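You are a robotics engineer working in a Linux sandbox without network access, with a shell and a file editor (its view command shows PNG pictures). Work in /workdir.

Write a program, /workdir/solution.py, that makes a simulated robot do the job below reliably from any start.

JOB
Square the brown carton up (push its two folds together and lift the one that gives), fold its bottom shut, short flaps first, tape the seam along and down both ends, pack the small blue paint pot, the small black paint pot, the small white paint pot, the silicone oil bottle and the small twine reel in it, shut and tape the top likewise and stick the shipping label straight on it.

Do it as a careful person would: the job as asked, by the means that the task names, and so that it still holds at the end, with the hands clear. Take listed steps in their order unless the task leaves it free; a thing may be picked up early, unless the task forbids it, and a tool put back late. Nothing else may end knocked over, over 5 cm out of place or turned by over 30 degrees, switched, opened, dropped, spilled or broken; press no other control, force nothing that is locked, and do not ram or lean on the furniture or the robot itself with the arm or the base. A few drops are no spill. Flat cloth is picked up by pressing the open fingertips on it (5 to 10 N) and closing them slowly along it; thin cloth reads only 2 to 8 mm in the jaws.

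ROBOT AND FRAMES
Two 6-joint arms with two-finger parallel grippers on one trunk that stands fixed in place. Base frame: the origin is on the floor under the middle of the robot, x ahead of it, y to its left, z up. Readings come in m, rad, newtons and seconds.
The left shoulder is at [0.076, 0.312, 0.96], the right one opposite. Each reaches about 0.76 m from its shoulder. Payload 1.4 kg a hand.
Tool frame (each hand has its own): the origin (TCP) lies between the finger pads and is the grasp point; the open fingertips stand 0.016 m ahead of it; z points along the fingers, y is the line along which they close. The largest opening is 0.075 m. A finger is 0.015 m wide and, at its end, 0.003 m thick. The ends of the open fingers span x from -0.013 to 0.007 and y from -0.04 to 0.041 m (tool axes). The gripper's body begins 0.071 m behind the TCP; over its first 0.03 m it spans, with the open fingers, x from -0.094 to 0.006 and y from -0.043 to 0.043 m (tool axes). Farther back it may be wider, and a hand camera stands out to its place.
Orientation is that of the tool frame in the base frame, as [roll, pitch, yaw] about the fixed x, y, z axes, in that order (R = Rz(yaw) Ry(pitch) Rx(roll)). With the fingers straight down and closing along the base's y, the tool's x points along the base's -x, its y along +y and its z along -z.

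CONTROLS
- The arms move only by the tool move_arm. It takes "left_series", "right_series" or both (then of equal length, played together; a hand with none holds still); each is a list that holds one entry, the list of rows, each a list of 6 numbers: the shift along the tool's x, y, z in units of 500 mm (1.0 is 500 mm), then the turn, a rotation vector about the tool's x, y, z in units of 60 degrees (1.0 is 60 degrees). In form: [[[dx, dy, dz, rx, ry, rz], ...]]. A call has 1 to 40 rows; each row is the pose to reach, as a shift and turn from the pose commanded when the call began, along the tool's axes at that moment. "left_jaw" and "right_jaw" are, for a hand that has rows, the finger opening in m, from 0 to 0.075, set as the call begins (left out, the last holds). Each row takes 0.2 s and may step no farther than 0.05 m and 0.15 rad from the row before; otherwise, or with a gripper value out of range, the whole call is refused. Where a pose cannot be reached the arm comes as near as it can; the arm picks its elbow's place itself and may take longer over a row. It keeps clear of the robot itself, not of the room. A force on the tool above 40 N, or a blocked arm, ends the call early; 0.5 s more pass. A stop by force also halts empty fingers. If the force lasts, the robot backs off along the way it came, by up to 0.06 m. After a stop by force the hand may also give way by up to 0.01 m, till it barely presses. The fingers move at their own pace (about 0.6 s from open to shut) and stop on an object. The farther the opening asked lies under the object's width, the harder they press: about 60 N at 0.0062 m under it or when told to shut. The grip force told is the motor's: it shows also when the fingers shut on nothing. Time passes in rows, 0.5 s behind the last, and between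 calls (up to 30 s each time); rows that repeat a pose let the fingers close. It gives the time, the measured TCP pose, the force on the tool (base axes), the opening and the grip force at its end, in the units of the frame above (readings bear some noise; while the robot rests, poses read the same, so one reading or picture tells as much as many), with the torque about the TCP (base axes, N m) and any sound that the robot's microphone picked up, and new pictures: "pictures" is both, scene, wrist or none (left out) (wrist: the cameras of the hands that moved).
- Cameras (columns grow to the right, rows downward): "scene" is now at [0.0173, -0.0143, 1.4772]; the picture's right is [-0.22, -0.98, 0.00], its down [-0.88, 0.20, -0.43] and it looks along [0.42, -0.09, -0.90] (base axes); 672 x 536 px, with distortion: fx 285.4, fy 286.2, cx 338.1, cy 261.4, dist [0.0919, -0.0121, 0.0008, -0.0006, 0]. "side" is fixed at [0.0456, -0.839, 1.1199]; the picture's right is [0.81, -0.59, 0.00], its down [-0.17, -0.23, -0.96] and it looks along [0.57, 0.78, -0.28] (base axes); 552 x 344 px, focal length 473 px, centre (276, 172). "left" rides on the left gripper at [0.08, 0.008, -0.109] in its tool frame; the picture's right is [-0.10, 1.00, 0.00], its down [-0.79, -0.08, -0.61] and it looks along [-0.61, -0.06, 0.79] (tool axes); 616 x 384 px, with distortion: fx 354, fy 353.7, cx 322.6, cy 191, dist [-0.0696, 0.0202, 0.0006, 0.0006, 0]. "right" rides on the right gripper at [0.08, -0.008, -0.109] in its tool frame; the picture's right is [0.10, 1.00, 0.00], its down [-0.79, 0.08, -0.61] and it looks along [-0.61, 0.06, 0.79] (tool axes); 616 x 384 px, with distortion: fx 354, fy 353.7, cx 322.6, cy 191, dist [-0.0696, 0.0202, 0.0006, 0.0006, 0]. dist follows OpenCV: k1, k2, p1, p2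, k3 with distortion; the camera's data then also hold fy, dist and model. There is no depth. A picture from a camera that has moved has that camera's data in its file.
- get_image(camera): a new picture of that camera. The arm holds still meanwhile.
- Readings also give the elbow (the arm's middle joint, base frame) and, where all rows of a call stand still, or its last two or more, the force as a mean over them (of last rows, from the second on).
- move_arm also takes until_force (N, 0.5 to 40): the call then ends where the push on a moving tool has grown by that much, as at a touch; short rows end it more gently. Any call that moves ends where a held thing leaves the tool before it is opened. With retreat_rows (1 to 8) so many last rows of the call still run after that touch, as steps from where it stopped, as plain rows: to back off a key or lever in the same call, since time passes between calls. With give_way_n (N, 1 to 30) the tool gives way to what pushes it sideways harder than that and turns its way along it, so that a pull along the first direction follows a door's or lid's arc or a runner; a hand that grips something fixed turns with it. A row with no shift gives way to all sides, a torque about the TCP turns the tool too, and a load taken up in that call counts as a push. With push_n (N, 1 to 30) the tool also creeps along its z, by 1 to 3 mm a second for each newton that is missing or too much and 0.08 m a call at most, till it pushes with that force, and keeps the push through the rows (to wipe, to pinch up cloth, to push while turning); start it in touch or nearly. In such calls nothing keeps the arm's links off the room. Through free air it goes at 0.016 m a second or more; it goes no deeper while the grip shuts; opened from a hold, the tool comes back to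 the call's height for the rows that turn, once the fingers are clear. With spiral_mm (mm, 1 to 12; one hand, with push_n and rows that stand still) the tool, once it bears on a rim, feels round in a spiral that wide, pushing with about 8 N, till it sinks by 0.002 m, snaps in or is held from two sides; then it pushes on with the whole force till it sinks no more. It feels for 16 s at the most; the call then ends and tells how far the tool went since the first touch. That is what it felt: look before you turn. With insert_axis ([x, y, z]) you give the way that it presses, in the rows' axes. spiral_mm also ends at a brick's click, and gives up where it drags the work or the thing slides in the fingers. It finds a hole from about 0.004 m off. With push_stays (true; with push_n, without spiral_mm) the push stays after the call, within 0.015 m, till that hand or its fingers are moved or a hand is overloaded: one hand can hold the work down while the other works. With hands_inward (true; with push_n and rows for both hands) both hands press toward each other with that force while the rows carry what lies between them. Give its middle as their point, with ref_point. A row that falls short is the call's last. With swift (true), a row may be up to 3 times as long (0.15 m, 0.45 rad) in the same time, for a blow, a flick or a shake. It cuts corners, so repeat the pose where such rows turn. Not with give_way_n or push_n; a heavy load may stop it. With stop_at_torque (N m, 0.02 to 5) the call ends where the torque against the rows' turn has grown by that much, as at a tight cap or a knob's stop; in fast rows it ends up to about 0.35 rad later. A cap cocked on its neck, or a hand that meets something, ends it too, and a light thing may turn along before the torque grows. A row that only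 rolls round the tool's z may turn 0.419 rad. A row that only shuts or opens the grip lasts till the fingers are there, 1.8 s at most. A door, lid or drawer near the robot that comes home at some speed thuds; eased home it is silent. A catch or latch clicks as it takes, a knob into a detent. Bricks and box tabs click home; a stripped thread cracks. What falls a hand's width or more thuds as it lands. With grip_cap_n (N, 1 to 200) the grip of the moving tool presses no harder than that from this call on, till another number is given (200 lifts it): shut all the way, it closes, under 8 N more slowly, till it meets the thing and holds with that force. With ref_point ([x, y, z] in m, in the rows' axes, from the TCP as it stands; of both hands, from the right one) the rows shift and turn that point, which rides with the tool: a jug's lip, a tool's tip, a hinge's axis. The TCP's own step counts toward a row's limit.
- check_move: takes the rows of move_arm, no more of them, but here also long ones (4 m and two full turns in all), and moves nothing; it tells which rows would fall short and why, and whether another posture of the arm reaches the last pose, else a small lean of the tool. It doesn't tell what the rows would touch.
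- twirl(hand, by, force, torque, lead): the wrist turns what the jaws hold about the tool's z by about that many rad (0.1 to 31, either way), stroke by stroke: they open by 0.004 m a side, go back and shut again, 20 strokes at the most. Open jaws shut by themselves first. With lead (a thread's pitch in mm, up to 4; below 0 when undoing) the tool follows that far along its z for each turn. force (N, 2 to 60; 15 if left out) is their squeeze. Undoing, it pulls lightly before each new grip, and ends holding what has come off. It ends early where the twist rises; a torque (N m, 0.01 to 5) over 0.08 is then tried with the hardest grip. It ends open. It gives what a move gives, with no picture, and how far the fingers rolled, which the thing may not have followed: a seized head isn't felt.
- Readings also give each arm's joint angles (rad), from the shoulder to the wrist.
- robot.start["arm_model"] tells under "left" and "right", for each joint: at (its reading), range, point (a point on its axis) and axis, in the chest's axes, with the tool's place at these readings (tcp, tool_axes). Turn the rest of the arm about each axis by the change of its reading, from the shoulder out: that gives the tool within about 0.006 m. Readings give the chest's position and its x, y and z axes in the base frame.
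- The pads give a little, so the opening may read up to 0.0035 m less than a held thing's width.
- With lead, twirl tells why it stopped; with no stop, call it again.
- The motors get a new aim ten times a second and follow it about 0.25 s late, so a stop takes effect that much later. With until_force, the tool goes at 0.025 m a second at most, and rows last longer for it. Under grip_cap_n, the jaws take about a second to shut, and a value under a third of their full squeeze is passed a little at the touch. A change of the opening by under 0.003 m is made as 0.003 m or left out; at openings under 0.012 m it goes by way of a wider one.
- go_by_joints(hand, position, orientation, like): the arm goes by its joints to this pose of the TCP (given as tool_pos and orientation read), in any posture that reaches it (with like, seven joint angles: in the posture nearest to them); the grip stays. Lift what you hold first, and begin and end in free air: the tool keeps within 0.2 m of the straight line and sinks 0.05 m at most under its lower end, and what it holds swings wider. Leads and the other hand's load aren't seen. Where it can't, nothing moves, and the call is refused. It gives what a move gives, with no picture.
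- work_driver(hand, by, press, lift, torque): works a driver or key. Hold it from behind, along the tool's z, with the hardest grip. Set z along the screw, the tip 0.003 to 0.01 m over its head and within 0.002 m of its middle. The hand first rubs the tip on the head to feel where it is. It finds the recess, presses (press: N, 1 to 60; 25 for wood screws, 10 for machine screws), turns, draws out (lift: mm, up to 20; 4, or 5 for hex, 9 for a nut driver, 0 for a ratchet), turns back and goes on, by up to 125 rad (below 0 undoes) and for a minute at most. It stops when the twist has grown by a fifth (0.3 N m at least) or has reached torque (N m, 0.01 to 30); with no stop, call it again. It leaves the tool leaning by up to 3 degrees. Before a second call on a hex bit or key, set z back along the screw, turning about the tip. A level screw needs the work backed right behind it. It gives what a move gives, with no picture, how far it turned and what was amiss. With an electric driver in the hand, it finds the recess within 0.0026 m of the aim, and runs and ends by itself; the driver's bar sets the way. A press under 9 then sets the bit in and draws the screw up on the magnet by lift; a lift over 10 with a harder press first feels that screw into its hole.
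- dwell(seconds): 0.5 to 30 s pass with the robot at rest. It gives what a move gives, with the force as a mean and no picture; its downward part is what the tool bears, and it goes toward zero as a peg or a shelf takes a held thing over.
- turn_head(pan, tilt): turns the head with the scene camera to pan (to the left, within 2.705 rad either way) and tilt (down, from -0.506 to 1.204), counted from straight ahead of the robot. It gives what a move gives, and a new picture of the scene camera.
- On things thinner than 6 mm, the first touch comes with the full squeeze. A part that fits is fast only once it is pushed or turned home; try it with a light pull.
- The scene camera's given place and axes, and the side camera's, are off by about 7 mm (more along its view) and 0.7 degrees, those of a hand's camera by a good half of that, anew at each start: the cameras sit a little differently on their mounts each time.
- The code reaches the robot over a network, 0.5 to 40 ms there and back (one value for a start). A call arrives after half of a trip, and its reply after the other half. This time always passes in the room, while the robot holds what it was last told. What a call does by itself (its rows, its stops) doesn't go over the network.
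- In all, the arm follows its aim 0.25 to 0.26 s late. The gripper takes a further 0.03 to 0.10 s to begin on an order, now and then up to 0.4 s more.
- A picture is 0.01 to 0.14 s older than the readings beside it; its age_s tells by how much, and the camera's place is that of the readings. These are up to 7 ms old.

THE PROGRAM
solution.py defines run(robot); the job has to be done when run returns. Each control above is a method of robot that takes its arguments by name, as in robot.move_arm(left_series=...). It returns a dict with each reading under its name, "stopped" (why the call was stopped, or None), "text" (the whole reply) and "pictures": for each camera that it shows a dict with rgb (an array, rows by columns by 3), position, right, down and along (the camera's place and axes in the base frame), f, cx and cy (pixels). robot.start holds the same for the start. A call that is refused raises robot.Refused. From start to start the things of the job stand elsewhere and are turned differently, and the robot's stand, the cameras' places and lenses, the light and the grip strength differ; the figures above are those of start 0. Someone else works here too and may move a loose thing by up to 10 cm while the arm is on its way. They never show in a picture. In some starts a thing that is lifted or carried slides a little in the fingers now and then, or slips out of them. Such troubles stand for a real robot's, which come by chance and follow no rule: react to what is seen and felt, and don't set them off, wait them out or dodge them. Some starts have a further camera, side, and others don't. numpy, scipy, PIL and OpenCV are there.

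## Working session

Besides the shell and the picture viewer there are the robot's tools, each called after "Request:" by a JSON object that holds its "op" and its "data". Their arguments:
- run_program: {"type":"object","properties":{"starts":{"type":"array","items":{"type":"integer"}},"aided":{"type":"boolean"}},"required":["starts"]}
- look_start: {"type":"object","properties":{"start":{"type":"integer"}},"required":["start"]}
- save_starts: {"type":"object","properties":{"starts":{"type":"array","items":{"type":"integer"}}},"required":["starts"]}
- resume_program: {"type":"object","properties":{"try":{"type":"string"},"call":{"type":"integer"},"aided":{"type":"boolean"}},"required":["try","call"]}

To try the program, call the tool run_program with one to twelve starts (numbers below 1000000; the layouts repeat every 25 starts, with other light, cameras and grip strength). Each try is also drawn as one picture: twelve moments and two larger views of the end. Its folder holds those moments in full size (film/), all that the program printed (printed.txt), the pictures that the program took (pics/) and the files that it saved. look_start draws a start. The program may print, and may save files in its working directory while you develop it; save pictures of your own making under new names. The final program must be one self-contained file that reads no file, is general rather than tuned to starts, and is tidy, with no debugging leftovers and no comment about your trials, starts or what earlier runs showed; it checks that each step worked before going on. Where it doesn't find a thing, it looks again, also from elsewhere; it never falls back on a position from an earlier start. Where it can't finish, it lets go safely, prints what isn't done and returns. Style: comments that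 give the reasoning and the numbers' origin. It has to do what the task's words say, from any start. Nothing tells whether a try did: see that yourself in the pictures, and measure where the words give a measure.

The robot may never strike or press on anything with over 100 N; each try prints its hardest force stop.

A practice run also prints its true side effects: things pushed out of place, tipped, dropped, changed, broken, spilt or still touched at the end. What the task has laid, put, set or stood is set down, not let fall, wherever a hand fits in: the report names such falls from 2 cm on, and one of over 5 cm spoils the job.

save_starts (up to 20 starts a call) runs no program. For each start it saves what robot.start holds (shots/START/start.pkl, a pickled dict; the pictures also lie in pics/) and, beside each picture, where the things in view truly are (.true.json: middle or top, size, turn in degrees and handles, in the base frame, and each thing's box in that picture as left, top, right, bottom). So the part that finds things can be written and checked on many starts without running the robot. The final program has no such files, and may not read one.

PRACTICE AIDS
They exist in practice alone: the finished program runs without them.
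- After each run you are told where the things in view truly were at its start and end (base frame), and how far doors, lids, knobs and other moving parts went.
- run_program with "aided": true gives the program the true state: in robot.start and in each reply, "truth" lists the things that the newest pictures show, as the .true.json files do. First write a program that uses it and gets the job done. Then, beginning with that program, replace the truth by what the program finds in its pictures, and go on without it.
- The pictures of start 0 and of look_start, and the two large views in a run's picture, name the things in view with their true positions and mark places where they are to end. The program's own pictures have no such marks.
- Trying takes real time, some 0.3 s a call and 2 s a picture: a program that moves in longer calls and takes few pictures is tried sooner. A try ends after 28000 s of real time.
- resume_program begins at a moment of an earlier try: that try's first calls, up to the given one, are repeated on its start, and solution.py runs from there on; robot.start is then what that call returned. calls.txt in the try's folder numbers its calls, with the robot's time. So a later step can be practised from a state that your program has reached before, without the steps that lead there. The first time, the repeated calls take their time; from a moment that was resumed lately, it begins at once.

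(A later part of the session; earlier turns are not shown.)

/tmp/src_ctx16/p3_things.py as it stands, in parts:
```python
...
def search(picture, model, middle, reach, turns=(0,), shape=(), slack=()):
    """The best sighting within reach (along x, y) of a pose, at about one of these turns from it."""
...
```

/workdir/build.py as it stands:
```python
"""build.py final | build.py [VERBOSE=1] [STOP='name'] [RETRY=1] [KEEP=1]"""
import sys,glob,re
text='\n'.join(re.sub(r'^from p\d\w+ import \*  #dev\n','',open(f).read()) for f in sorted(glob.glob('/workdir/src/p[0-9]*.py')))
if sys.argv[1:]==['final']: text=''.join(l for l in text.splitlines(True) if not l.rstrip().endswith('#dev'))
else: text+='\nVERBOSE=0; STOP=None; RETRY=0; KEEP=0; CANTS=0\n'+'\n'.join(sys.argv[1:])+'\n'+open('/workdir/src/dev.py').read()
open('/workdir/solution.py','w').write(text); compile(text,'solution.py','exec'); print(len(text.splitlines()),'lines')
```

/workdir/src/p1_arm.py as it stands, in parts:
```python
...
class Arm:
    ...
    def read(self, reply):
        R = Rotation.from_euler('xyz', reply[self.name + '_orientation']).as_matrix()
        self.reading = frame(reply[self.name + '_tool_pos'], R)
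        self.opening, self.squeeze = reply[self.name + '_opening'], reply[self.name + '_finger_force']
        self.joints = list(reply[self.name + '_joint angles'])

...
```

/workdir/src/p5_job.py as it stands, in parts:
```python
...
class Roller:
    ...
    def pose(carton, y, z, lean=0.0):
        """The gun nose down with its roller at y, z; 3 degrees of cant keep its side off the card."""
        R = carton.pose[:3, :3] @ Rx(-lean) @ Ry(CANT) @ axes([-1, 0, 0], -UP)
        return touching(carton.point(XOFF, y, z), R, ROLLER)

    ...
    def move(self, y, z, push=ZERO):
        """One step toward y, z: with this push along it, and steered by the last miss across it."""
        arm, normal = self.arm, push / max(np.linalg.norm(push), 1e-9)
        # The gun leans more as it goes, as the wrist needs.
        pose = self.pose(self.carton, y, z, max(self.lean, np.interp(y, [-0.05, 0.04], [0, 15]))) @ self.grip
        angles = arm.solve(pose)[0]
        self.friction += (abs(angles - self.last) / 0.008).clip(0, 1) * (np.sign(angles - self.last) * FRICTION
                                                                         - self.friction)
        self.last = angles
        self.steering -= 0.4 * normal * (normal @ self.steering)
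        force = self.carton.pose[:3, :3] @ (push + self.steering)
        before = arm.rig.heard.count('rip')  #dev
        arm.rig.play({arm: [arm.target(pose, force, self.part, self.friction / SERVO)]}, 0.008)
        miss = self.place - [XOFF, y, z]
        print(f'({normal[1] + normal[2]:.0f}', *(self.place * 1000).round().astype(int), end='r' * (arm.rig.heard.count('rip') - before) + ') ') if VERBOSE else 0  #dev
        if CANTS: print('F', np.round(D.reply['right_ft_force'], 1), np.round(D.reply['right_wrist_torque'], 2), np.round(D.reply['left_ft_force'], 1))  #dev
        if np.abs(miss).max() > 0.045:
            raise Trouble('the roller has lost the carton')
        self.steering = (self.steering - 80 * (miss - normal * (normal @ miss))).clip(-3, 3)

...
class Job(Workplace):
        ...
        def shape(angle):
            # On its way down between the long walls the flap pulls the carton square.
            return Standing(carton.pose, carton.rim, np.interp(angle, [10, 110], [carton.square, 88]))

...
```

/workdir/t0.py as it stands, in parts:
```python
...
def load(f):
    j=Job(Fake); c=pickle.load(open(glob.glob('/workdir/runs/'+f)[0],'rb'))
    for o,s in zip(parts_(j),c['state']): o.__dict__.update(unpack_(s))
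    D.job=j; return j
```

View /workdir/v/m.png

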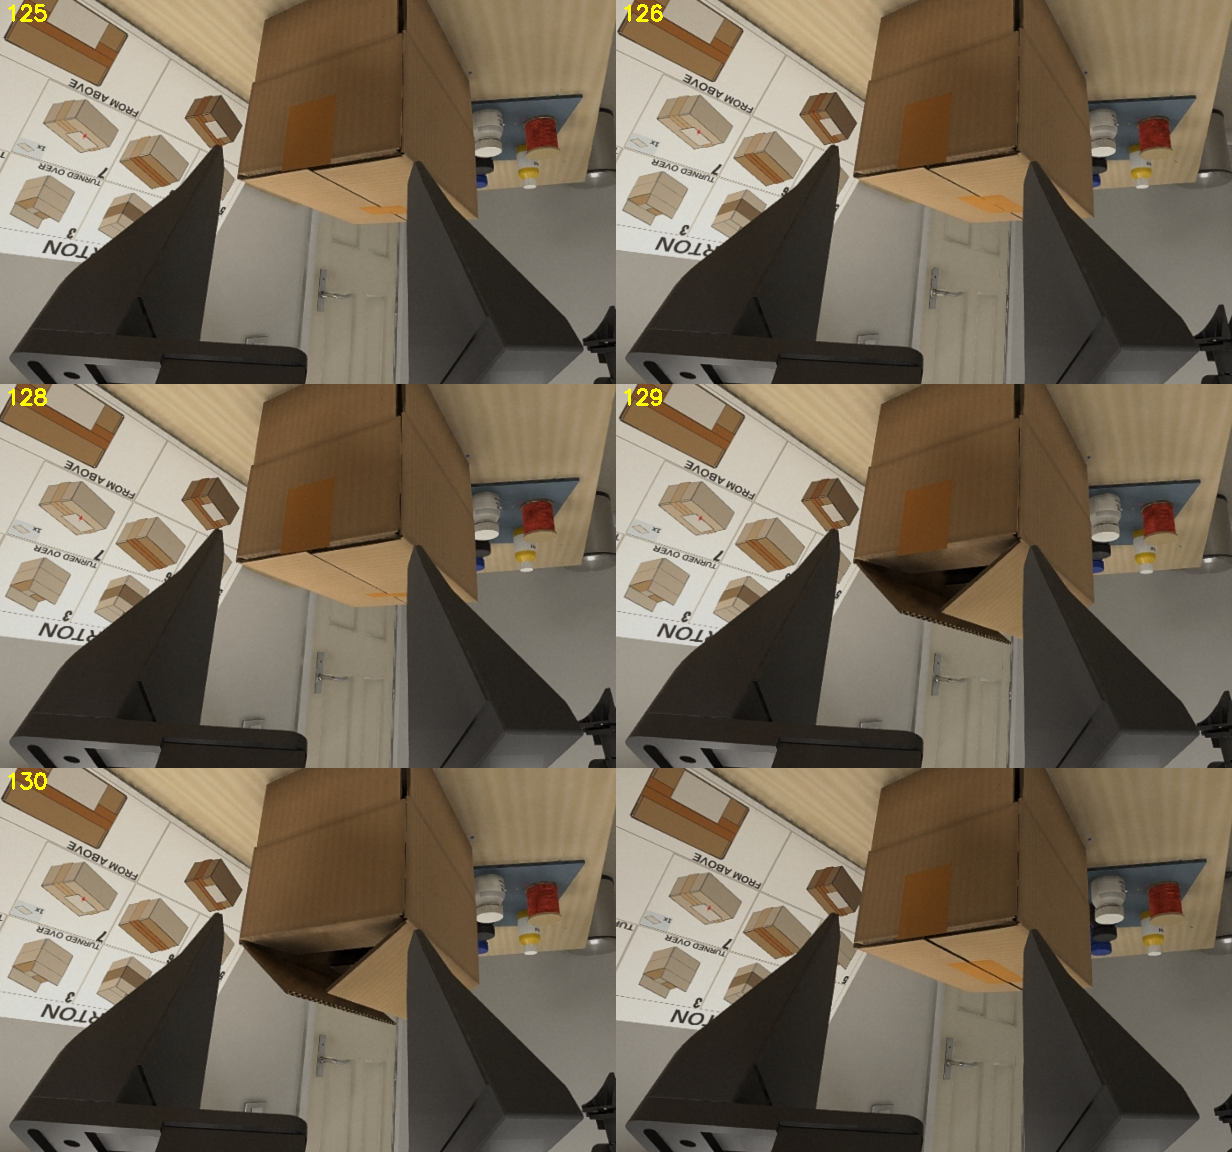

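```bash
cd /workdir && sed -n '/^def check_held/,/^def /p' src/dev.py | cut -c1-420; grep -n "' e '\| e {" src/dev.py | cut -c1-300; cat > rl7.py <<'E'
import sys,re,glob,numpy as np
num=lambda s:[float(x) for x in re.findall(r'-?\d+\.?\d*',s)]
for f in [g for p in sys.argv[1:] for g in sorted(glob.glob(f'runs/{p}*/out.txt'))]:
    L=open(f).read().split('\n')
    for i,l in enumerate(L):
        if ' held [' in l and not any(' held [' in x for x in L[i+1:i+3]):
            s=' '.join(L[i+1:i+22]); c=s.split('covered')[1][:5] if 'covered' in s else 'X'
            s=s.split('covered')[0]; s=s.split('laid')[0]
            st=re.findall(r'\((-?\d) (-?\d+) (-?\d+) (-?\d+)(r*)\)|(snap)',s)
            k=[j for j,x in enumerate(st) if x[0]=='-1']
            if not k or c=='X': continue
            two=' held [' in L[i-2]
            sh=lambda l:float(re.search(r'\] (\d\.\d+) roller',l)[1])
            j=i if not two or sh(l)>sh(L[i-2])+0.06 else i-2
            e=re.findall(r'array\(\[(.*?)\]\)',L[j]); arm=re.search(r'arm \[(.*?)\]',L[j-1])
            ce=[re.search(r' e \[(.*?)\]',x) for x in L[max(0,i-14):i] if 'see carton' in x]; ce=[num(x[1]) for x in ce if x]
            if len(e)<2: continue
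            h,m=num(e[0]),num(e[1]); X=[int(x[1]) for x in st[k[0]+2:] if not x[5]]; W=[int(x[1]) for x in st if x[0]=='1']
            print(f[5:16].replace('start',''),l.split()[0].rjust(4),c.ljust(5),'ez',h[2],m[2],'roller',round(h[2]+(m[2]-h[2])*2.5),'carton',ce[-1] if ce else None,'arm',arm and num(arm[1]),'x',round(np.mean(X),1),'rips',sum(len(x[4]) for x in st[k[0]:]),'wall',round(np.mean(W),1),sum(len(x[4]) for x in st[:k[0]]))
E
python rl7.py 120 123 125 130
```

```text
def check_held(x,share,pics,G,G0):
    v=D.truth.get('red tape gun'); print(f'   {D.n} held',(x[:3]*1000).round(),np.degrees(x[3:]).round(1),round(share,2),'roller moved',((app(G,ROLLER)-app(G0,ROLLER))*1000).round(),v and ('e',((G[:3,3]-v['handles'][0])*1000).round(),((app(G,[0.093,0.019,0])-v['centre'])*1000).round()))
    for p in pics: keep(p,gun(G),'held')
def trace(tag,C,look=True):
120_26  408  1.0  ez -1.0 -1.0 roller -1 carton [-6.0, -8.0] arm [-0.0, 5.0, 1.0] x 1.5 rips 9 wall 0.9 2
120_26  500  1.0  ez -2.0 -1.0 roller 0 carton [-6.0, -8.0] arm [2.0, 5.0, 1.0] x 1.3 rips 9 wall 0.7 2
120_26  940  1.0  ez -2.0 -2.0 roller -2 carton [-7.0, -8.0] arm [2.0, 1.0, 0.0] x -0.3 rips 8 wall -0.4 3
120_26 1047  1.0  ez -1.0 0.0 roller 2 carton [-8.0, -8.0] arm [-0.0, 2.0, -0.0] x 0.2 rips 9 wall -0.2 3
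120_27  334  1.0  ez -1.0 -0.0 roller 2 carton [-8.0, -5.0] arm [-9.0, -4.0, 1.0] x -0.6 rips 9 wall -0.4 3
120_27  427  1.0  ez -1.0 -1.0 roller -1 carton [-11.0, -5.0] arm [-8.0, -3.0, 0.0] x 0.5 rips 9 wall -0.8 3
120_27  844  1.0  ez -3.0 -3.0 roller -3 carton [-13.0, -4.0] arm [-3.0, 2.0, 3.0] x -0.9 rips 9 wall -0.9 3
120_27  936  1.0  ez -0.0 0.0 roller 0 carton [-13.0, -4.0] arm [-9.0, -1.0, 3.0] x -0.1 rips 8 wall -0.6 4
120_28  314  1.0  ez -10.0 -10.0 roller -10 carton [-3.0, 0.0] arm [3.0, -9.0, -1.0] x 1.7 rips 7 wall 0.6 3
120_28  406  1.0  ez -8.0 -8.0 roller -8 carton [-5.0, 0.0] arm [-1.0, -6.0, 1.0] x 1.6 rips 7 wall 0.0 3
120_28  802  1.0  ez -8.0 -7.0 roller -6 carton [-6.0, 1.0] arm [-3.0, -7.0, 2.0] x 0.4 rips 9 wall -0.9 3
120_28  906  0.98 ez -8.0 -8.0 roller -8 carton [-6.0, 1.0] arm [0.0, -9.0, 1.0] x 0.6 rips 9 wall -0.4 3
120_34  377  1.0  ez -7.0 -6.0 roller -4 carton [6.0, 4.0] arm [6.0, -6.0, -1.0] x 1.3 rips 9 wall -0.9 3
120_34  469  1.0  ez -8.0 -7.0 roller -6 carton [5.0, 3.0] arm [10.0, -9.0, -1.0] x 1.8 rips 9 wall -0.2 3
120_34  955  1.0  ez -8.0 -7.0 roller -6 carton [2.0, 6.0] arm [10.0, -5.0, 1.0] x 0.4 rips 10 wall -0.9 3
120_34 1060  0.99 ez -6.0 -6.0 roller -6 carton [2.0, 5.0] arm [2.0, -5.0, -0.0] x 1.1 rips 9 wall -0.9 3
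120_35  293  0.99 ez -10.0 -10.0 roller -10 carton [-0.0, 1.0] arm [13.0, -12.0, 0.0] x 2.9 rips 7 wall 0.8 4
120_35  506  0.99 ez -10.0 -10.0 roller -10 carton [-3.0, 1.0] arm [12.0, -10.0, 1.0] x 2.9 rips 10 wall 0.2 3
120_44  365  1.0  ez -12.0 -11.0 roller -10 carton [-6.0, -4.0] arm [4.0, -11.0, 1.0] x 0.6 rips 7 wall -0.8 4
120_44  458  1.0  ez -9.0 -9.0 roller -9 carton [-8.0, -4.0] arm [-3.0, -11.0, -0.0] x 0.3 rips 10 wall 0.1 3
120_45  426  0.23 ez -10.0 -9.0 roller -8 carton [16.0, 7.0] arm [-7.0, -8.0, 4.0] x 0.5 rips 0 wall -1.9 2
120_45  519  1.0  ez -11.0 -12.0 roller -14 carton [13.0, 7.0] arm [10.0, -14.0, 1.0] x 2.0 rips 8 wall -0.1 3
120_45  624  1.0  ez -12.0 -12.0 roller -12 carton [12.0, 8.0] arm [11.0, -13.0, 2.0] x 2.3 rips 9 wall -0.5 3
120_53  333  1.0  ez -12.0 -12.0 roller -12 carton [-5.0, 4.0] arm [3.0, -14.0, 2.0] x 0.8 rips 7 wall 0.1 2
120_53  439  1.0  ez -12.0 -12.0 roller -12 carton [-8.0, 4.0] arm [7.0, -13.0, 2.0] x 1.3 rips 9 wall -0.1 4
120_53  811  0.9  ez -12.0 -12.0 roller -12 carton [-8.0, 5.0] arm [8.0, -11.0, 1.0] x 2.1 rips 6 wall 1.0 3
120_53  904  1.0  ez -14.0 -13.0 roller -12 carton [-8.0, 5.0] arm [13.0, -12.0, 1.0] x 2.7 rips 9 wall 0.2 3
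120_59  386  0.02 ez -7.0 -6.0 roller -4 carton [5.0, 6.0] arm [-6.0, -1.0, 4.0] x 1.1 rips 1 wall -0.9 2
120_59  466  1.0  ez -5.0 -4.0 roller -2 carton [4.0, 6.0] arm [-0.0, -3.0, 1.0] x 1.3 rips 9 wall -0.4 3
120_61  294  1.0  ez -7.0 -6.0 roller -4 carton [15.0, 1.0] arm [2.0, -0.0, 1.0] x 4.5 rips 8 wall 0.5 2
120_61  386  1.0  ez -8.0 -7.0 roller -6 carton [13.0, 1.0] arm [8.0, -1.0, 0.0] x 4.3 rips 9 wall 0.0 3
120_61  772  0.51 ez -7.0 -7.0 roller -7 carton [12.0, 2.0] arm [2.0, 0.0, 1.0] x 2.5 rips 4 wall 1.1 3
120_61  848  0.97 ez -8.0 -8.0 roller -8 carton [12.0, 2.0] arm [11.0, -3.0, 1.0] x 3.4 rips 9 wall 0.0 3
120_61  942  1.0  ez -9.0 -9.0 roller -9 carton [12.0, 2.0] arm [12.0, -4.0, 0.0] x 3.5 rips 8 wall 0.7 3
120_70  347  0.23 ez -10.0 -8.0 roller -5 carton [13.0, 9.0] arm [-7.0, -5.0, 4.0] x 2.1 rips 1 wall -2.4 2
120_70  422  0.23 ez -10.0 -10.0 roller -10 carton [12.0, 10.0] arm [-6.0, -5.0, 5.0] x 1.6 rips 1 wall -1.0 2
120_70  498  0.37 ez 1.0 1.0 roller 1 carton [10.0, 10.0] arm [-9.0, -3.0, 0.0] x -0.1 rips 3 wall -1.4 2
123_27  309  1.0  ez -3.0 -2.0 roller 0 carton [-12.0, -7.0] arm [-5.0, -5.0, 2.0] x -0.8 rips 8 wall -0.8 3
123_27  401  1.0  ez -3.0 -4.0 roller -6 carton [-13.0, -7.0] arm [-7.0, -3.0, 2.0] x 0.5 rips 8 wall -1.6 2
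123_27  830  1.0  ez -3.0 -4.0 roller -6 carton [-15.0, -6.0] arm [-5.0, -0.0, 2.0] x -0.2 rips 8 wall -1.0 3
123_27  920  1.0  ez -3.0 -3.0 roller -3 carton [-15.0, -6.0] arm [-6.0, -5.0, 0.0] x 0.1 rips 8 wall -1.0 3
123_35  329  0.15 ez -10.0 -10.0 roller -10 carton [-3.0, 3.0] arm [9.0, -11.0, -1.0] x -0.6 rips 0 wall 0.2 3
123_35  429  0.81 ez -10.0 -10.0 roller -10 carton [-4.0, 2.0] arm [9.0, -12.0, -1.0] x 2.2 rips 3 wall -0.2 3
123_43  319  0.5  ez -4.0 -4.0 roller -4 carton [-1.0, -7.0] arm [2.0, 1.0, 3.0] x -0.9 rips 3 wall 1.5 2
123_43  393  0.49 ez -4.0 -4.0 roller -4 carton [-4.0, -7.0] arm [2.0, 1.0, 3.0] x -0.7 rips 4 wall 1.0 2
123_43  477  0.97 ez -5.0 -4.0 roller -2 carton [-5.0, -7.0] arm [5.0, -1.0, 2.0] x 0.9 rips 7 wall 1.5 3
123_43  567  0.98 ez -4.0 -4.0 roller -4 carton [-4.0, -6.0] arm [2.0, 1.0, 3.0] x 0.2 rips 4 wall 1.9 2
123_43  980  1.0  ez -4.0 -4.0 roller -4 carton [-6.0, -5.0] arm [5.0, -3.0, 1.0] x -0.3 rips 7 wall -0.3 3
123_43 1083  0.92 ez -4.0 -3.0 roller -2 carton [-6.0, -5.0] arm [2.0, -2.0, 2.0] x -0.4 rips 8 wall 0.4 3
123_44  873  1.0  ez -7.0 -7.0 roller -7 carton [-4.0, -5.0] arm [-5.0, -7.0, 2.0] x -0.8 rips 8 wall -0.9 3
123_59  377  0.81 ez -8.0 -7.0 roller -6 carton [1.0, 5.0] arm [3.0, -6.0, 0.0] x 2.7 rips 3 wall -0.5 3
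123_59  468  0.65 ez -8.0 -7.0 roller -6 carton [-0.0, 5.0] arm [3.0, -8.0, -1.0] x 3.1 rips 1 wall 0.2 2
123_59  543  0.66 ez -7.0 -6.0 roller -4 carton [-0.0, 6.0] arm [-0.0, -4.0, 1.0] x 2.4 rips 0 wall 0.8 2
123_59  618  0.67 ez -8.0 -8.0 roller -8 carton [0.0, 5.0] arm [3.0, -5.0, 1.0] x 1.9 rips 4 wall 0.2 2
123_59  693  0.66 ez -8.0 -7.0 roller -6 carton [-0.0, 6.0] arm [2.0, -6.0, -0.0] x 2.6 rips 0 wall -0.2 3
123_67  901  0.95 ez -1.0 -2.0 roller -4 carton [-13.0, -4.0] arm [-2.0, -1.0, 1.0] x -1.1 rips 8 wall -0.2 2
123_67 1004  0.93 ez -2.0 -1.0 roller 0 carton [-15.0, -4.0] arm [0.0, -1.0, 0.0] x -0.6 rips 8 wall -0.2 2
123_67 1427  0.97 ez -1.0 -1.0 roller -1 carton [-17.0, -3.0] arm [0.0, -1.0, 1.0] x -1.1 rips 8 wall 0.1 3
123_67 1530  0.99 ez -1.0 -0.0 roller 2 carton [-17.0, -3.0] arm [2.0, -1.0, 1.0] x -0.8 rips 8 wall -0.4 3
123_70  337  1.0  ez -9.0 -9.0 roller -9 carton [13.0, 9.0] arm [7.0, -8.0, -0.0] x 4.4 rips 7 wall 0.5 2
123_70  439  1.0  ez -11.0 -12.0 roller -14 carton [11.0, 8.0] arm [6.0, 4.0, 1.0] x 4.1 rips 8 wall 0.6 3
123_70  834  1.0  ez -9.0 -9.0 roller -9 carton [9.0, 10.0] arm [1.0, -2.0, 2.0] x 3.0 rips 8 wall 0.0 3
123_70  939  1.0  ez -9.0 -10.0 roller -12 carton [10.0, 10.0] arm [4.0, -7.0, 1.0] x 3.1 rips 8 wall 0.6 3
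123_78  329  0.3  ez -9.0 -8.0 roller -6 carton [-5.0, -0.0] arm [2.0, -11.0, 0.0] x -0.4 rips 0 wall -0.3 2
123_78  428  0.59 ez -9.0 -9.0 roller -9 carton [-5.0, 0.0] arm [1.0, -11.0, 1.0] x 1.7 rips 5 wall -0.1 3
123_78  503  0.63 ez -9.0 -9.0 roller -9 carton [-6.0, 0.0] arm [1.0, -11.0, 0.0] x 1.6 rips 3 wall 0.2 2
123_78  577  0.6  ez -8.0 -8.0 roller -8 carton [-5.0, 0.0] arm [-2.0, -9.0, 1.0] x 1.0 rips 2 wall 0.4 2
123_84  350  1.0  ez -1.0 -1.0 roller -1 carton [7.0, 4.0] arm [-6.0, -1.0, 3.0] x -0.2 rips 8 wall -1.2 2
123_84  452  1.0  ez -2.0 -1.0 roller 0 carton [7.0, 4.0] arm [-3.0, -2.0, 1.0] x 0.3 rips 8 wall -1.1 3
123_84  862  0.93 ez -3.0 -2.0 roller 0 carton [6.0, 5.0] arm [-4.0, 1.0, 2.0] x 0.9 rips 8 wall 0.5 4
123_84  965  0.96 ez -2.0 -2.0 roller -2 carton [5.0, 6.0] arm [-2.0, -1.0, 1.0] x 0.9 rips 6 wall 1.1 3
123_95  439  1.0  ez -2.0 -1.0 roller 0 carton [16.0, 10.0] arm [-3.0, 3.0, 2.0] x 1.0 rips 8 wall -1.9 2
123_95  542  1.0  ez -3.0 -2.0 roller 0 carton [13.0, 10.0] arm [-6.0, 2.0, 3.0] x 1.5 rips 8 wall -3.0 2
123_95  939  0.97 ez -5.0 -4.0 roller -2 carton [12.0, 10.0] arm [-1.0, 0.0, 3.0] x 1.2 rips 8 wall -0.6 3
123_95 1030  1.0  ez -4.0 -3.0 roller -2 carton [12.0, 11.0] arm [0.0, -2.0, 1.0] x 1.1 rips 7 wall -0.4 3
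125_78  326  0.24 ez -9.0 -9.0 roller -9 carton [-3.0, -0.0] arm [1.0, -11.0, 1.0] x 0.8 rips 1 wall 0.8 2
```

```bash
cd /workdir && cat > /tmp/p.py <<'E'
s=open('rl7.py').read()
i=s.index("            print(f[5:16]")
s=s[:i]+"""            a=num(arm[1]); ex=h[0]+(m[0]-h[0])*2.5; off=ce[-1][0]-(m[0]+a[0])
            rows.append((round(off+np.mean(X),1),f[5:16].replace('start','')+' '+l.split()[0].rjust(4)+' '+c.ljust(5)+f' rips {sum(len(x[4]) for x in st[k[0]:])} handle {h[0]} mid {m[0]} roller {ex} arm {a[0]} carton {ce[-1][0]} x {np.mean(X):.1f} -> {ce[-1][0]-(ex+a[0])+np.mean(X):.1f}'))
for r in sorted(rows): print(*r)
"""
s=s.replace("for f in [g","rows=[]\nfor f in [g",1)
open('rl7.py','w').write(s)
E
python /tmp/p.py; python rl7.py 120 123 125 126 127 129
```

```text
-14.6 123_35  329  0.15 rips 0 handle 3.0 mid 2.0 roller 0.5 arm 9.0 carton -3.0 x -0.6 -> -13.1
-13.7 120_45  624  1.0  rips 9 handle 26.0 mid 17.0 roller 3.5 arm 11.0 carton 12.0 x 2.3 -> -0.2
-13.7 120_53  439  1.0  rips 9 handle 4.0 mid -0.0 roller -6.0 arm 7.0 carton -8.0 x 1.3 -> -7.7
-13.3 120_53  904  1.0  rips 9 handle 5.0 mid -5.0 roller -20.0 arm 13.0 carton -8.0 x 2.7 -> 1.7
-11.8 123_35  429  0.81 rips 3 handle 3.0 mid 1.0 roller -2.0 arm 9.0 carton -4.0 x 2.2 -> -8.8
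-11.6 120_34  955  1.0  rips 10 handle 13.0 mid 4.0 roller -9.5 arm 10.0 carton 2.0 x 0.4 -> 1.9
-11.1 120_35  506  0.99 rips 10 handle 7.0 mid -1.0 roller -13.0 arm 12.0 carton -3.0 x 2.9 -> 0.9
-11.0 120_45  519  1.0  rips 8 handle 23.0 mid 16.0 roller 5.5 arm 10.0 carton 13.0 x 2.0 -> -0.5
-10.9 120_53  811  0.9  rips 6 handle 2.0 mid -3.0 roller -10.5 arm 8.0 carton -8.0 x 2.1 -> -3.4
-9.2 120_34  469  1.0  rips 9 handle 16.0 mid 6.0 roller -9.0 arm 10.0 carton 5.0 x 1.8 -> 5.8
-9.2 120_53  333  1.0  rips 7 handle 6.0 mid 2.0 roller -4.0 arm 3.0 carton -5.0 x 0.8 -> -3.2
-9.1 120_35  293  0.99 rips 7 handle 9.0 mid -1.0 roller -16.0 arm 13.0 carton -0.0 x 2.9 -> 5.9
-7.9 123_59  468  0.65 rips 1 handle 9.0 mid 8.0 roller 6.5 arm 3.0 carton -0.0 x 3.1 -> -6.4
-7.3 123_59  377  0.81 rips 3 handle 8.0 mid 8.0 roller 8.0 arm 3.0 carton 1.0 x 2.7 -> -7.3
-7.1 123_59  618  0.67 rips 4 handle 9.0 mid 6.0 roller 1.5 arm 3.0 carton 0.0 x 1.9 -> -2.6
-7.1 127_78  326  0.28 rips 0 handle 2.0 mid 0.0 roller -3.0 arm 1.0 carton -5.0 x -1.1 -> -4.1
-6.9 120_34 1060  0.99 rips 9 handle 10.0 mid 8.0 roller 5.0 arm 2.0 carton 2.0 x 1.1 -> -3.9
-6.5 120_61  942  1.0  rips 8 handle 21.0 mid 10.0 roller -6.5 arm 12.0 carton 12.0 x 3.5 -> 10.0
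-6.4 120_28  906  0.98 rips 9 handle 3.0 mid 1.0 roller -2.0 arm 0.0 carton -6.0 x 0.6 -> -3.4
-6.4 123_78  329  0.3  rips 0 handle 0.0 mid -1.0 roller -2.5 arm 2.0 carton -5.0 x -0.4 -> -4.9
-5.9 123_70  939  1.0  rips 8 handle 17.0 mid 15.0 roller 12.0 arm 4.0 carton 10.0 x 3.1 -> -2.9
-5.7 120_44  458  1.0  rips 10 handle 3.0 mid 1.0 roller -2.0 arm -3.0 carton -8.0 x 0.3 -> -2.7
-5.7 120_59  466  1.0  rips 9 handle 11.0 mid 11.0 roller 11.0 arm -0.0 carton 4.0 x 1.3 -> -5.7
-5.6 120_61  848  0.97 rips 9 handle 20.0 mid 10.0 roller -5.0 arm 11.0 carton 12.0 x 3.4 -> 9.4
-5.6 123_59  543  0.66 rips 0 handle 8.0 mid 8.0 roller 8.0 arm -0.0 carton -0.0 x 2.4 -> -5.6
-5.6 123_70  337  1.0  rips 7 handle 17.0 mid 16.0 roller 14.5 arm 7.0 carton 13.0 x 4.4 -> -4.1
-5.4 120_44  365  1.0  rips 7 handle 6.0 mid -4.0 roller -19.0 arm 4.0 carton -6.0 x 0.6 -> 9.6
-5.4 123_59  693  0.66 rips 0 handle 7.0 mid 6.0 roller 4.5 arm 2.0 carton -0.0 x 2.6 -> -3.9
-5.4 123_78  503  0.63 rips 3 handle 1.0 mid 0.0 roller -1.5 arm 1.0 carton -6.0 x 1.6 -> -3.9
-5.3 120_28  314  1.0  rips 7 handle 4.0 mid 1.0 roller -3.5 arm 3.0 carton -3.0 x 1.7 -> -0.8
-5.0 123_70  834  1.0  rips 8 handle 19.0 mid 16.0 roller 11.5 arm 1.0 carton 9.0 x 3.0 -> -0.5
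-4.9 123_95 1030  1.0  rips 7 handle 18.0 mid 18.0 roller 18.0 arm 0.0 carton 12.0 x 1.1 -> -4.9
-4.7 120_34  377  1.0  rips 9 handle 11.0 mid 6.0 roller -1.5 arm 6.0 carton 6.0 x 1.3 -> 2.8
-4.6 120_28  802  1.0  rips 9 handle 3.0 mid 2.0 roller 0.5 arm -3.0 carton -6.0 x 0.4 -> -3.1
-4.3 123_43  980  1.0  rips 7 handle -5.0 mid -7.0 roller -10.0 arm 5.0 carton -6.0 x -0.3 -> -1.3
-4.1 123_84  965  0.96 rips 6 handle 12.0 mid 12.0 roller 12.0 arm -2.0 carton 5.0 x 0.9 -> -4.1
-4.0 123_78  577  0.6  rips 2 handle 2.0 mid 2.0 roller 2.0 arm -2.0 carton -5.0 x 1.0 -> -4.0
-3.8 123_95  939  0.97 rips 8 handle 18.0 mid 18.0 roller 18.0 arm -1.0 carton 12.0 x 1.2 -> -3.8
-3.4 120_28  406  1.0  rips 7 handle 4.0 mid 1.0 roller -3.5 arm -1.0 carton -5.0 x 1.6 -> 1.1
-3.4 123_43 1083  0.92 rips 8 handle -5.0 mid -5.0 roller -5.0 arm 2.0 carton -6.0 x -0.4 -> -3.4
-3.3 123_78  428  0.59 rips 5 handle 0.0 mid -1.0 roller -2.5 arm 1.0 carton -5.0 x 1.7 -> -1.8
-3.2 125_78  326  0.24 rips 1 handle 2.0 mid 0.0 roller -3.0 arm 1.0 carton -3.0 x 0.8 -> -0.2
-3.1 123_43  477  0.97 rips 7 handle -5.0 mid -6.0 roller -7.5 arm 5.0 carton -5.0 x 0.9 -> -1.6
-3.0 126_78  326  0.49 rips 3 handle 1.0 mid 0.0 roller -1.5 arm 1.0 carton -3.0 x 1.0 -> -1.5
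-2.9 123_70  439  1.0  rips 8 handle 19.0 mid 12.0 roller 1.5 arm 6.0 carton 11.0 x 4.1 -> 7.6
-2.8 123_67 1530  0.99 rips 8 handle -17.0 mid -17.0 roller -17.0 arm 2.0 carton -17.0 x -0.8 -> -2.8
-2.7 120_61  386  1.0  rips 9 handle 20.0 mid 12.0 roller 0.0 arm 8.0 carton 13.0 x 4.3 -> 9.3
-1.7 123_84  452  1.0  rips 8 handle 11.0 mid 12.0 roller 13.5 arm -3.0 carton 7.0 x 0.3 -> -3.2
-1.5 120_61  772  0.51 rips 4 handle 14.0 mid 14.0 roller 14.0 arm 2.0 carton 12.0 x 2.5 -> -1.5
-1.1 120_70  498  0.37 rips 3 handle 15.0 mid 20.0 roller 27.5 arm -9.0 carton 10.0 x -0.1 -> -8.6
-1.1 123_67 1427  0.97 rips 8 handle -16.0 mid -17.0 roller -18.5 arm 0.0 carton -17.0 x -1.1 -> 0.4
-1.1 123_84  862  0.93 rips 8 handle 12.0 mid 12.0 roller 12.0 arm -4.0 carton 6.0 x 0.9 -> -1.1
-0.9 120_27  844  1.0  rips 9 handle -6.0 mid -10.0 roller -16.0 arm -3.0 carton -13.0 x -0.9 -> 5.1
-0.9 120_59  386  0.02 rips 1 handle 9.0 mid 13.0 roller 19.0 arm -6.0 carton 5.0 x 1.1 -> -6.9
-0.9 123_27  920  1.0  rips 8 handle -8.0 mid -8.0 roller -8.0 arm -6.0 carton -15.0 x 0.1 -> -0.9
-0.8 120_26 1047  1.0  rips 9 handle -6.0 mid -7.0 roller -8.5 arm -0.0 carton -8.0 x 0.2 -> 0.7
-0.7 123_43  393  0.49 rips 4 handle -5.0 mid -6.0 roller -7.5 arm 2.0 carton -4.0 x -0.7 -> 0.8
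-0.5 120_45  426  0.23 rips 0 handle 21.0 mid 24.0 roller 28.5 arm -7.0 carton 16.0 x 0.5 -> -5.0
-0.5 123_95  542  1.0  rips 8 handle 20.0 mid 21.0 roller 22.5 arm -6.0 carton 13.0 x 1.5 -> -2.0
-0.4 120_70  422  0.23 rips 1 handle 15.0 mid 20.0 roller 27.5 arm -6.0 carton 12.0 x 1.6 -> -7.9
-0.3 120_26  940  1.0  rips 8 handle -8.0 mid -9.0 roller -10.5 arm 2.0 carton -7.0 x -0.3 -> 1.2
-0.2 123_27  830  1.0  rips 8 handle -9.0 mid -10.0 roller -11.5 arm -5.0 carton -15.0 x -0.2 -> 1.3
-0.1 120_27  936  1.0  rips 8 handle -5.0 mid -4.0 roller -2.5 arm -9.0 carton -13.0 x -0.1 -> -1.6
0.2 123_27  309  1.0  rips 8 handle -8.0 mid -8.0 roller -8.0 arm -5.0 carton -12.0 x -0.8 -> 0.2
0.2 123_43  567  0.98 rips 4 handle -4.0 mid -6.0 roller -9.0 arm 2.0 carton -4.0 x 0.2 -> 3.2
0.2 123_44  873  1.0  rips 8 handle 1.0 mid 0.0 roller -1.5 arm -5.0 carton -4.0 x -0.8 -> 1.7
0.4 123_67 1004  0.93 rips 8 handle -15.0 mid -16.0 roller -17.5 arm 0.0 carton -15.0 x -0.6 -> 1.9
0.8 123_84  350  1.0  rips 8 handle 11.0 mid 12.0 roller 13.5 arm -6.0 carton 7.0 x -0.2 -> -0.7
1.0 123_95  439  1.0  rips 8 handle 18.0 mid 19.0 roller 20.5 arm -3.0 carton 16.0 x 1.0 -> -0.5
1.1 120_70  347  0.23 rips 1 handle 18.0 mid 21.0 roller 25.5 arm -7.0 carton 13.0 x 2.1 -> -3.4
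2.1 123_43  319  0.5  rips 3 handle -4.0 mid -6.0 roller -9.0 arm 2.0 carton -1.0 x -0.9 -> 5.1
2.3 120_26  500  1.0  rips 9 handle -9.0 mid -9.0 roller -9.0 arm 2.0 carton -6.0 x 1.3 -> 2.3
2.5 120_27  427  1.0  rips 9 handle -4.0 mid -5.0 roller -6.5 arm -8.0 carton -11.0 x 0.5 -> 4.0
2.9 123_67  901  0.95 rips 8 handle -14.0 mid -15.0 roller -16.5 arm -2.0 carton -13.0 x -1.1 -> 4.4
3.5 120_26  408  1.0  rips 9 handle -9.0 mid -8.0 roller -6.5 arm -0.0 carton -6.0 x 1.5 -> 2.0
3.5 120_61  294  1.0  rips 8 handle 15.0 mid 14.0 roller 12.5 arm 2.0 carton 15.0 x 4.5 -> 5.0
3.5 123_27  401  1.0  rips 8 handle -8.0 mid -9.0 roller -10.5 arm -7.0 carton -13.0 x 0.5 -> 5.0
4.4 120_27  334  1.0  rips 9 handle -6.0 mid -4.0 roller -1.0 arm -9.0 carton -8.0 x -0.6 -> 1.4
```

```bash
cd /workdir && sed -i 's/carton.point(XOFF, y, z)/carton.point(XOFF(y), y, z)/; s/\[XOFF, y, z\]/[XOFF(y), y, z]/' src/p5_job.py && python build.py VERBOSE=1 "XOFF=lambda y: np.interp(y,[-0.1,0.04],[0.012,0.034])" PUSH=8 CANT=0 LEAN=0 "STOP=('turn the carton round for the rest of the bottom seam',)"
```

```text
2638 lines
```

Request:
{"op": "resume_program", "data": {"try": "123_start78", "call": 276, "aided": true}}

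```text
start 78: the program ran to its end; ended at 566 s after 94 calls; force stops 0; side effects: none; picture: runs/131_start78/film.png
truly, at the start (base frame, m): brown carton middle [0.37, -0.211, 0.742], turned -87.0 degrees; small blue paint pot middle [0.431, 0.11, 0.776], turned -114.0 degrees; brown carton inside top [0.326, -0.213, 0.821], turned -87.0 degrees; small black paint pot middle [0.41, 0.035, 0.776], turned -106.0 degrees; small white paint pot middle [0.389, -0.04, 0.776], turned -98.0 degrees; silicone oil bottle middle [0.345, 0.1, 0.783], turned -106.0 degrees; small twine reel middle [0.321, 0.013, 0.772], turned 74.0 degrees; shipping label middle [0.535, -0.023, 0.815], turned -99.0 degrees; brown carton left bottom flap middle [0.283, -0.188, 0.748], turned to 0.0 degrees (shut 90.0, open 0.0); brown carton left wall middle [0.369, -0.183, 0.748], turned to 2.0 degrees (shut 90.0, open 0.0); brown carton front bottom flap middle [0.28, -0.216, 0.742], turned to 0.0 degrees (shut 90.0, open 0.0); brown carton left top flap middle [0.455, -0.179, 0.748], turned to 0.0 degrees (shut 90.0, open 0.0); brown carton back bottom flap middle [0.289, -0.37, 0.751], turned to 0.0 degrees (shut 90.0, open 0.0); brown carton back wall middle [0.379, -0.365, 0.751], turned to 178.0 degrees (shut 90.0, open 0.0); brown carton front top flap middle [0.46, -0.206, 0.742], turned to 0.0 degrees (shut 90.0, open 0.0); brown carton right bottom flap middle [0.294, -0.398, 0.744], turned to -0.0 degrees (shut 90.0, open 0.0)
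truly, at the end (base frame, m): brown carton middle [0.397, -0.227, 0.869], turned -87.0 degrees; small blue paint pot middle [0.431, 0.11, 0.776], turned -114.0 degrees; brown carton inside top [0.476, -0.223, 0.914], turned -87.0 degrees; small black paint pot middle [0.41, 0.035, 0.776], turned -106.0 degrees; small white paint pot middle [0.389, -0.04, 0.776], turned -98.0 degrees; silicone oil bottle middle [0.345, 0.1, 0.783], turned -106.0 degrees; small twine reel middle [0.321, 0.013, 0.772], turned 74.0 degrees; shipping label middle [0.535, -0.023, 0.815], turned -99.0 degrees; red tape gun middle [0.312, -0.733, 0.769], turned 0.0 degrees
truly, parts that move: brown carton left bottom flap turns from 90 (shut) to 0 (open) degrees: 0 at the start, 0 to 97.2 on the way, 97.1 at the end; brown carton left wall turns from 90 (shut) to 0 (open) degrees: 2 at the start, 2 to 87.7 on the way, 87.6 at the end; brown carton front bottom flap turns from 90 (shut) to 0 (open) degrees: 0 at the start, 0 to 90.5 on the way, 90.5 at the end; brown carton left top flap turns from 90 (shut) to 0 (open) degrees: 0 at the start, 0 to 0 on the way, -0 at the end; brown carton back bottom flap turns from 90 (shut) to 0 (open) degrees: 0 at the start, 0 to 90.5 on the way, 90.5 at the end; brown carton back wall turns from 90 (shut) to 0 (open) degrees: 178 at the start, 92.3 to 178 on the way, 92.4 at the end; brown carton front top flap turns from 90 (shut) to 0 (open) degrees: 0 at the start, 0 to 4.7 on the way, 2.1 at the end; brown carton right bottom flap turns from 90 (shut) to 0 (open) degrees: -0 at the start, -0 to 96.4 on the way, 96.4 at the end
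```

```bash
cd /workdir && sed -n 19,70p runs/131_start78/out.txt | cut -c1-400
```

```text
   326 held [-1. -0.  1.] [-0.  -0.2 -0.1] 0.68 roller moved [ 4.  0. -0.] ('e', array([ 1.,  0., -9.]), array([ 0.,  0., -9.]))
   droop [0. 0. 0.] arm [  1. -10.   1.]
   326 held [-1.  0.  1.] [0.  1.1 0. ] 0.62 roller moved [ 2.  0. -1.] ('e', array([  3.,   0., -10.]), array([  1.,   0., -10.]))
(1 13 -132 -53) (1 11 -134 -55r) (1 10 -135 -55) (1 10 -134 -48) (1 13 -134 -31r) (1 13 -133 -23) (1 14 -133 -18r) (1 15 -133 -10) (0 16 -128 -6) (0 18 -132 15) (0 11 -127 23) (0 15 -111 29) (0 12 -103 27) (-1 6 -103 12r) (-1 10 -105 14)     344 corner l [  5.  72. 190.] o44 F[-0.  1. 10.] r [  31. -118.  376.] o22 F[1. 0. 5.]
(-1 12 -103 14) (-1 16 -94 15r) (-1 15 -71 15) (-1 21 -50 15r) (-1 24 -42 15r) (-1 27 -33 17) (-1 29 -14 18r) (-1 30 1 18r) (-1 29 9 18) (-1 32 26 19r) (-1 32 38 19)     357 laid r [ 51.  73. 379.] o22 F[-1. -2.  6.]
    heard 358 rip, snap
   heard 11 1
   366 see carton [ 0.471 -0.225] 3 [88. 90. 90. 90. 90.] 0.90 0.83 0.7 e  
   end 194 [-0.072 -0.107  0.06 ] [ 0.032 -0.107  0.172] [ 0.008 -0.107  0.144]
   covered 1.0
== 370 t566 (160s) turn the carton round for the rest of the bottom seam
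```

```bash
cd /workdir && python build.py VERBOSE=1 "XOFF=lambda y: np.interp(y,[-0.1,0.04],[0.026,0.056])" PUSH=8 CANT=0 LEAN=0 "STOP=('turn the carton round for the rest of the bottom seam',)"
```

```text
2638 lines
```

Request:
{"op": "resume_program", "data": {"try": "123_start78", "call": 276, "aided": true}}

```text
start 78: the program ran to its end; ended at 579 s after 97 calls; force stops 0; side effects: none; picture: runs/132_start78/film.png
truly, at the start (base frame, m): brown carton middle [0.37, -0.211, 0.742], turned -87.0 degrees; small blue paint pot middle [0.431, 0.11, 0.776], turned -114.0 degrees; brown carton inside top [0.326, -0.213, 0.821], turned -87.0 degrees; small black paint pot middle [0.41, 0.035, 0.776], turned -106.0 degrees; small white paint pot middle [0.389, -0.04, 0.776], turned -98.0 degrees; silicone oil bottle middle [0.345, 0.1, 0.783], turned -106.0 degrees; small twine reel middle [0.321, 0.013, 0.772], turned 74.0 degrees; shipping label middle [0.535, -0.023, 0.815], turned -99.0 degrees; brown carton left bottom flap middle [0.283, -0.188, 0.748], turned to 0.0 degrees (shut 90.0, open 0.0); brown carton left wall middle [0.369, -0.183, 0.748], turned to 2.0 degrees (shut 90.0, open 0.0); brown carton front bottom flap middle [0.28, -0.216, 0.742], turned to 0.0 degrees (shut 90.0, open 0.0); brown carton left top flap middle [0.455, -0.179, 0.748], turned to 0.0 degrees (shut 90.0, open 0.0); brown carton back bottom flap middle [0.289, -0.37, 0.751], turned to 0.0 degrees (shut 90.0, open 0.0); brown carton back wall middle [0.379, -0.365, 0.751], turned to 178.0 degrees (shut 90.0, open 0.0); brown carton front top flap middle [0.46, -0.206, 0.742], turned to 0.0 degrees (shut 90.0, open 0.0); brown carton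 right bottom flap middle [0.294, -0.398, 0.744], turned to -0.0 degrees (shut 90.0, open 0.0)
truly, at the end (base frame, m): brown carton middle [0.398, -0.23, 0.869], turned -85.0 degrees; small blue paint pot middle [0.431, 0.11, 0.776], turned -114.0 degrees; brown carton inside top [0.477, -0.223, 0.914], turned -85.0 degrees; small black paint pot middle [0.41, 0.035, 0.776], turned -106.0 degrees; small white paint pot middle [0.389, -0.04, 0.776], turned -98.0 degrees; silicone oil bottle middle [0.345, 0.1, 0.783], turned -106.0 degrees; small twine reel middle [0.321, 0.013, 0.772], turned 74.0 degrees; shipping label middle [0.535, -0.023, 0.815], turned -99.0 degrees; red tape gun middle [0.314, -0.733, 0.769], turned 1.0 degrees
truly, parts that move: brown carton left bottom flap turns from 90 (shut) to 0 (open) degrees: 0 at the start, 0 to 97.2 on the way, 97.1 at the end; brown carton left wall turns from 90 (shut) to 0 (open) degrees: 2 at the start, 2 to 88.4 on the way, 88.4 at the end; brown carton front bottom flap turns from 90 (shut) to 0 (open) degrees: 0 at the start, 0 to 90.6 on the way, 90.5 at the end; brown carton left top flap turns from 90 (shut) to 0 (open) degrees: 0 at the start, 0 to 0 on the way, -0 at the end; brown carton back bottom flap turns from 90 (shut) to 0 (open) degrees: 0 at the start, 0 to 90.6 on the way, 90.5 at the end; brown carton back wall turns from 90 (shut) to 0 (open) degrees: 178 at the start, 91.6 to 178 on the way, 91.6 at the end; brown carton front top flap turns from 90 (shut) to 0 (open) degrees: 0 at the start, 0 to 3.1 on the way, 1.4 at the end; brown carton right bottom flap turns from 90 (shut) to 0 (open) degrees: -0 at the start, -0 to 96.4 on the way, 96.4 at the end
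```

```bash
cd /workdir && sed -n 19,70p runs/132_start78/out.txt | cut -c1-400; python3 - <<'E'
import cv2,glob,numpy as np,re
ims=[]
for r in ['131','132']:
    fs=sorted(glob.glob(f'runs/{r}_start78/pics/*_right.png'),key=lambda f:int(re.search(r'(\d+)_\w+\.png',f)[1]))
    im=cv2.imread(fs[-1]); cv2.putText(im,r,(5,20),0,0.7,(0,255,255),2); ims.append(im)
cv2.imwrite('v/m.png',np.hstack(ims))
E
```

```text
   317 see tape gun [ 0.221 -0.75 ] 1 0.94 0.90 0.3 e [-1. -1.  0.] 0 
   droop [0. 3. 0.] arm [  4. -11.   1.]
   329 held [-1.  0.  3.] [-0.1 -0.1  0. ] 0.78 roller moved [ 3. -0.  0.] ('e', array([-1.,  0., -9.]), array([-2., -1., -9.]))
   droop [0. 0. 0.] arm [  4. -11.   1.]
   329 held [-1.  0.  3.] [-0.1  0.9  0. ] 0.69 roller moved [ 0. -0. -0.] ('e', array([ 3.,  0., -9.]), array([-1., -1., -9.]))
(1 25 -132 -53) (1 26 -135 -53) (1 26 -136 -53) (1 23 -134 -49r) (1 25 -134 -34r) (1 28 -133 -22r) (1 28 -132 -16) (1 28 -132 -10) (0 29 -128 -7) (0 33 -130 14) (0 24 -127 23) (0 28 -111 30) (0 26 -102 27) (-1 21 -103 11r) (-1 24 -105 14)     347 corner l [ -0.  74. 190.] o44 F[ 0.  1. 11.] r [  45. -118.  375.] o22 F[1. 0. 5.]
(-1 26 -103 15) (-1 30 -92 15r) (-1 31 -70 15r) (-1 39 -52 15) (-1 43 -41 16) (-1 45 -30 17) (-1 47 -15 17) (-1 48 -2 18) (-1 50 11 19) (-1 53 26 19)     heard 360 snap
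(-1 55 39 20)     360 laid r [ 72.  74. 378.] o22 F[-0. -2.  7.]
   heard 6 1
   369 see carton [ 0.472 -0.225] 4 [89. 90. 90. 90. 90.] 0.92 0.89 0.6 e  
   end 182 [-0.072 -0.107  0.076] [ 0.028 -0.107  0.172] [ 0.004 -0.107  0.144]
   covered 0.37
   covered 0.31
Could not tape the first half of the bottom seam: the tape does not cover the seam.
FAILED 373 ['tape_half:2071', 'check_tape:2086']
GAVE UP
```

View /workdir/v/m.png

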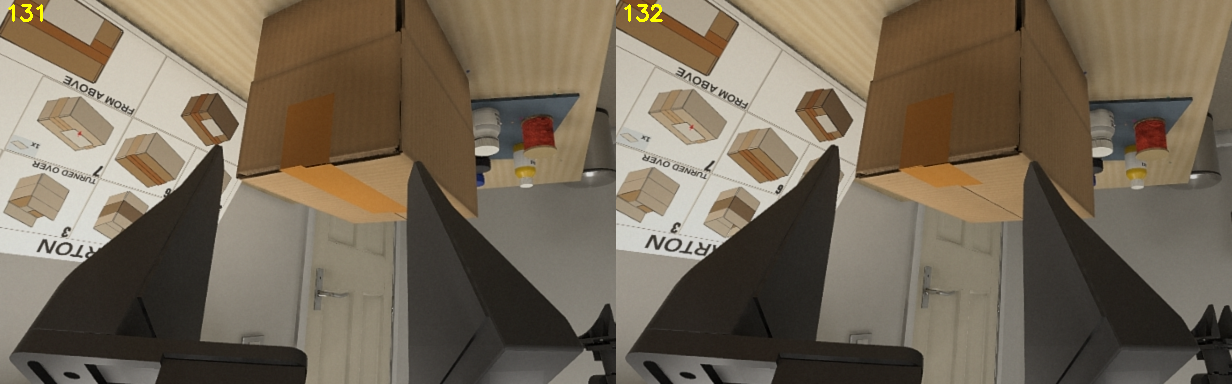

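```bash
cd /workdir && ls runs/129_start78/pics | tail -24 | tr '\n' ' '; ls runs/129_start78/o0326*; python3 - <<'E'
import cv2,glob,numpy as np,re
fs=sorted(glob.glob('runs/129_start78/o0326*.jpg'))
print([cv2.imread(f).shape for f in fs])
a=[cv2.imread(f) for f in fs[:2]]
h=max(x.shape[0] for x in a); a=[cv2.resize(x,None,fx=600/x.shape[0],fy=600/x.shape[0]) for x in a]
cv2.imwrite('v/m.png',np.hstack(a))
E
```

```text
337_scene.json 337_scene.png 348_scene.json 348_scene.png 349_scene.json 349_scene.png 351_right.json 351_right.png 362_scene.json 362_scene.png 363_right.json 363_right.png 364_scene.json 364_scene.png 383_scene.json 383_scene.png 398_scene.json 398_scene.png 407_scene.json 407_scene.png 409_right.json 409_right.png 411_scene.json 411_scene.png runs/129_start78/o0326_011.jpg
runs/129_start78/o0326_012.jpg
runs/129_start78/o0326_013.jpg
runs/129_start78/o0326_014.jpg
[(260, 260, 3), (260, 260, 3), (260, 260, 3), (260, 260, 3)]
```

View /workdir/v/m.png

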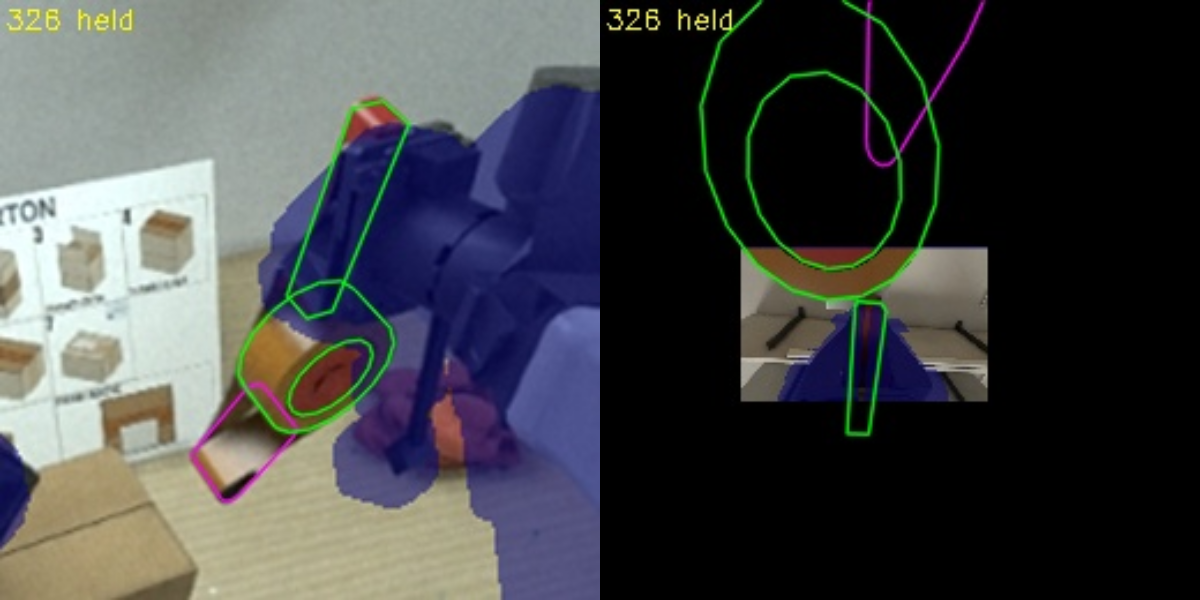

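```bash
cd /workdir && python3 - <<'E'
import cv2,json,numpy as np
out=[]
for n in ('383','398'):
    f=f'runs/129_start78/pics/{n}_scene.png'; c=json.load(open(f[:-4]+'.json')); P=np.array([0.47,-0.3,0.94])
    d=P-np.array(c['position']); z=d@c['along']; u=c['cx']+c['f']*(d@c['right'])/z; v=c['cy']+c['f']*(d@c['down'])/z; k=4.5
    out.append(cv2.warpAffine(cv2.imread(f),np.array([[k,0,300-k*u],[0,k,300-k*v]]),(600,600),flags=cv2.INTER_CUBIC))
cv2.imwrite('v/m.png',np.hstack(out))
E
```

```text
(no output)
```

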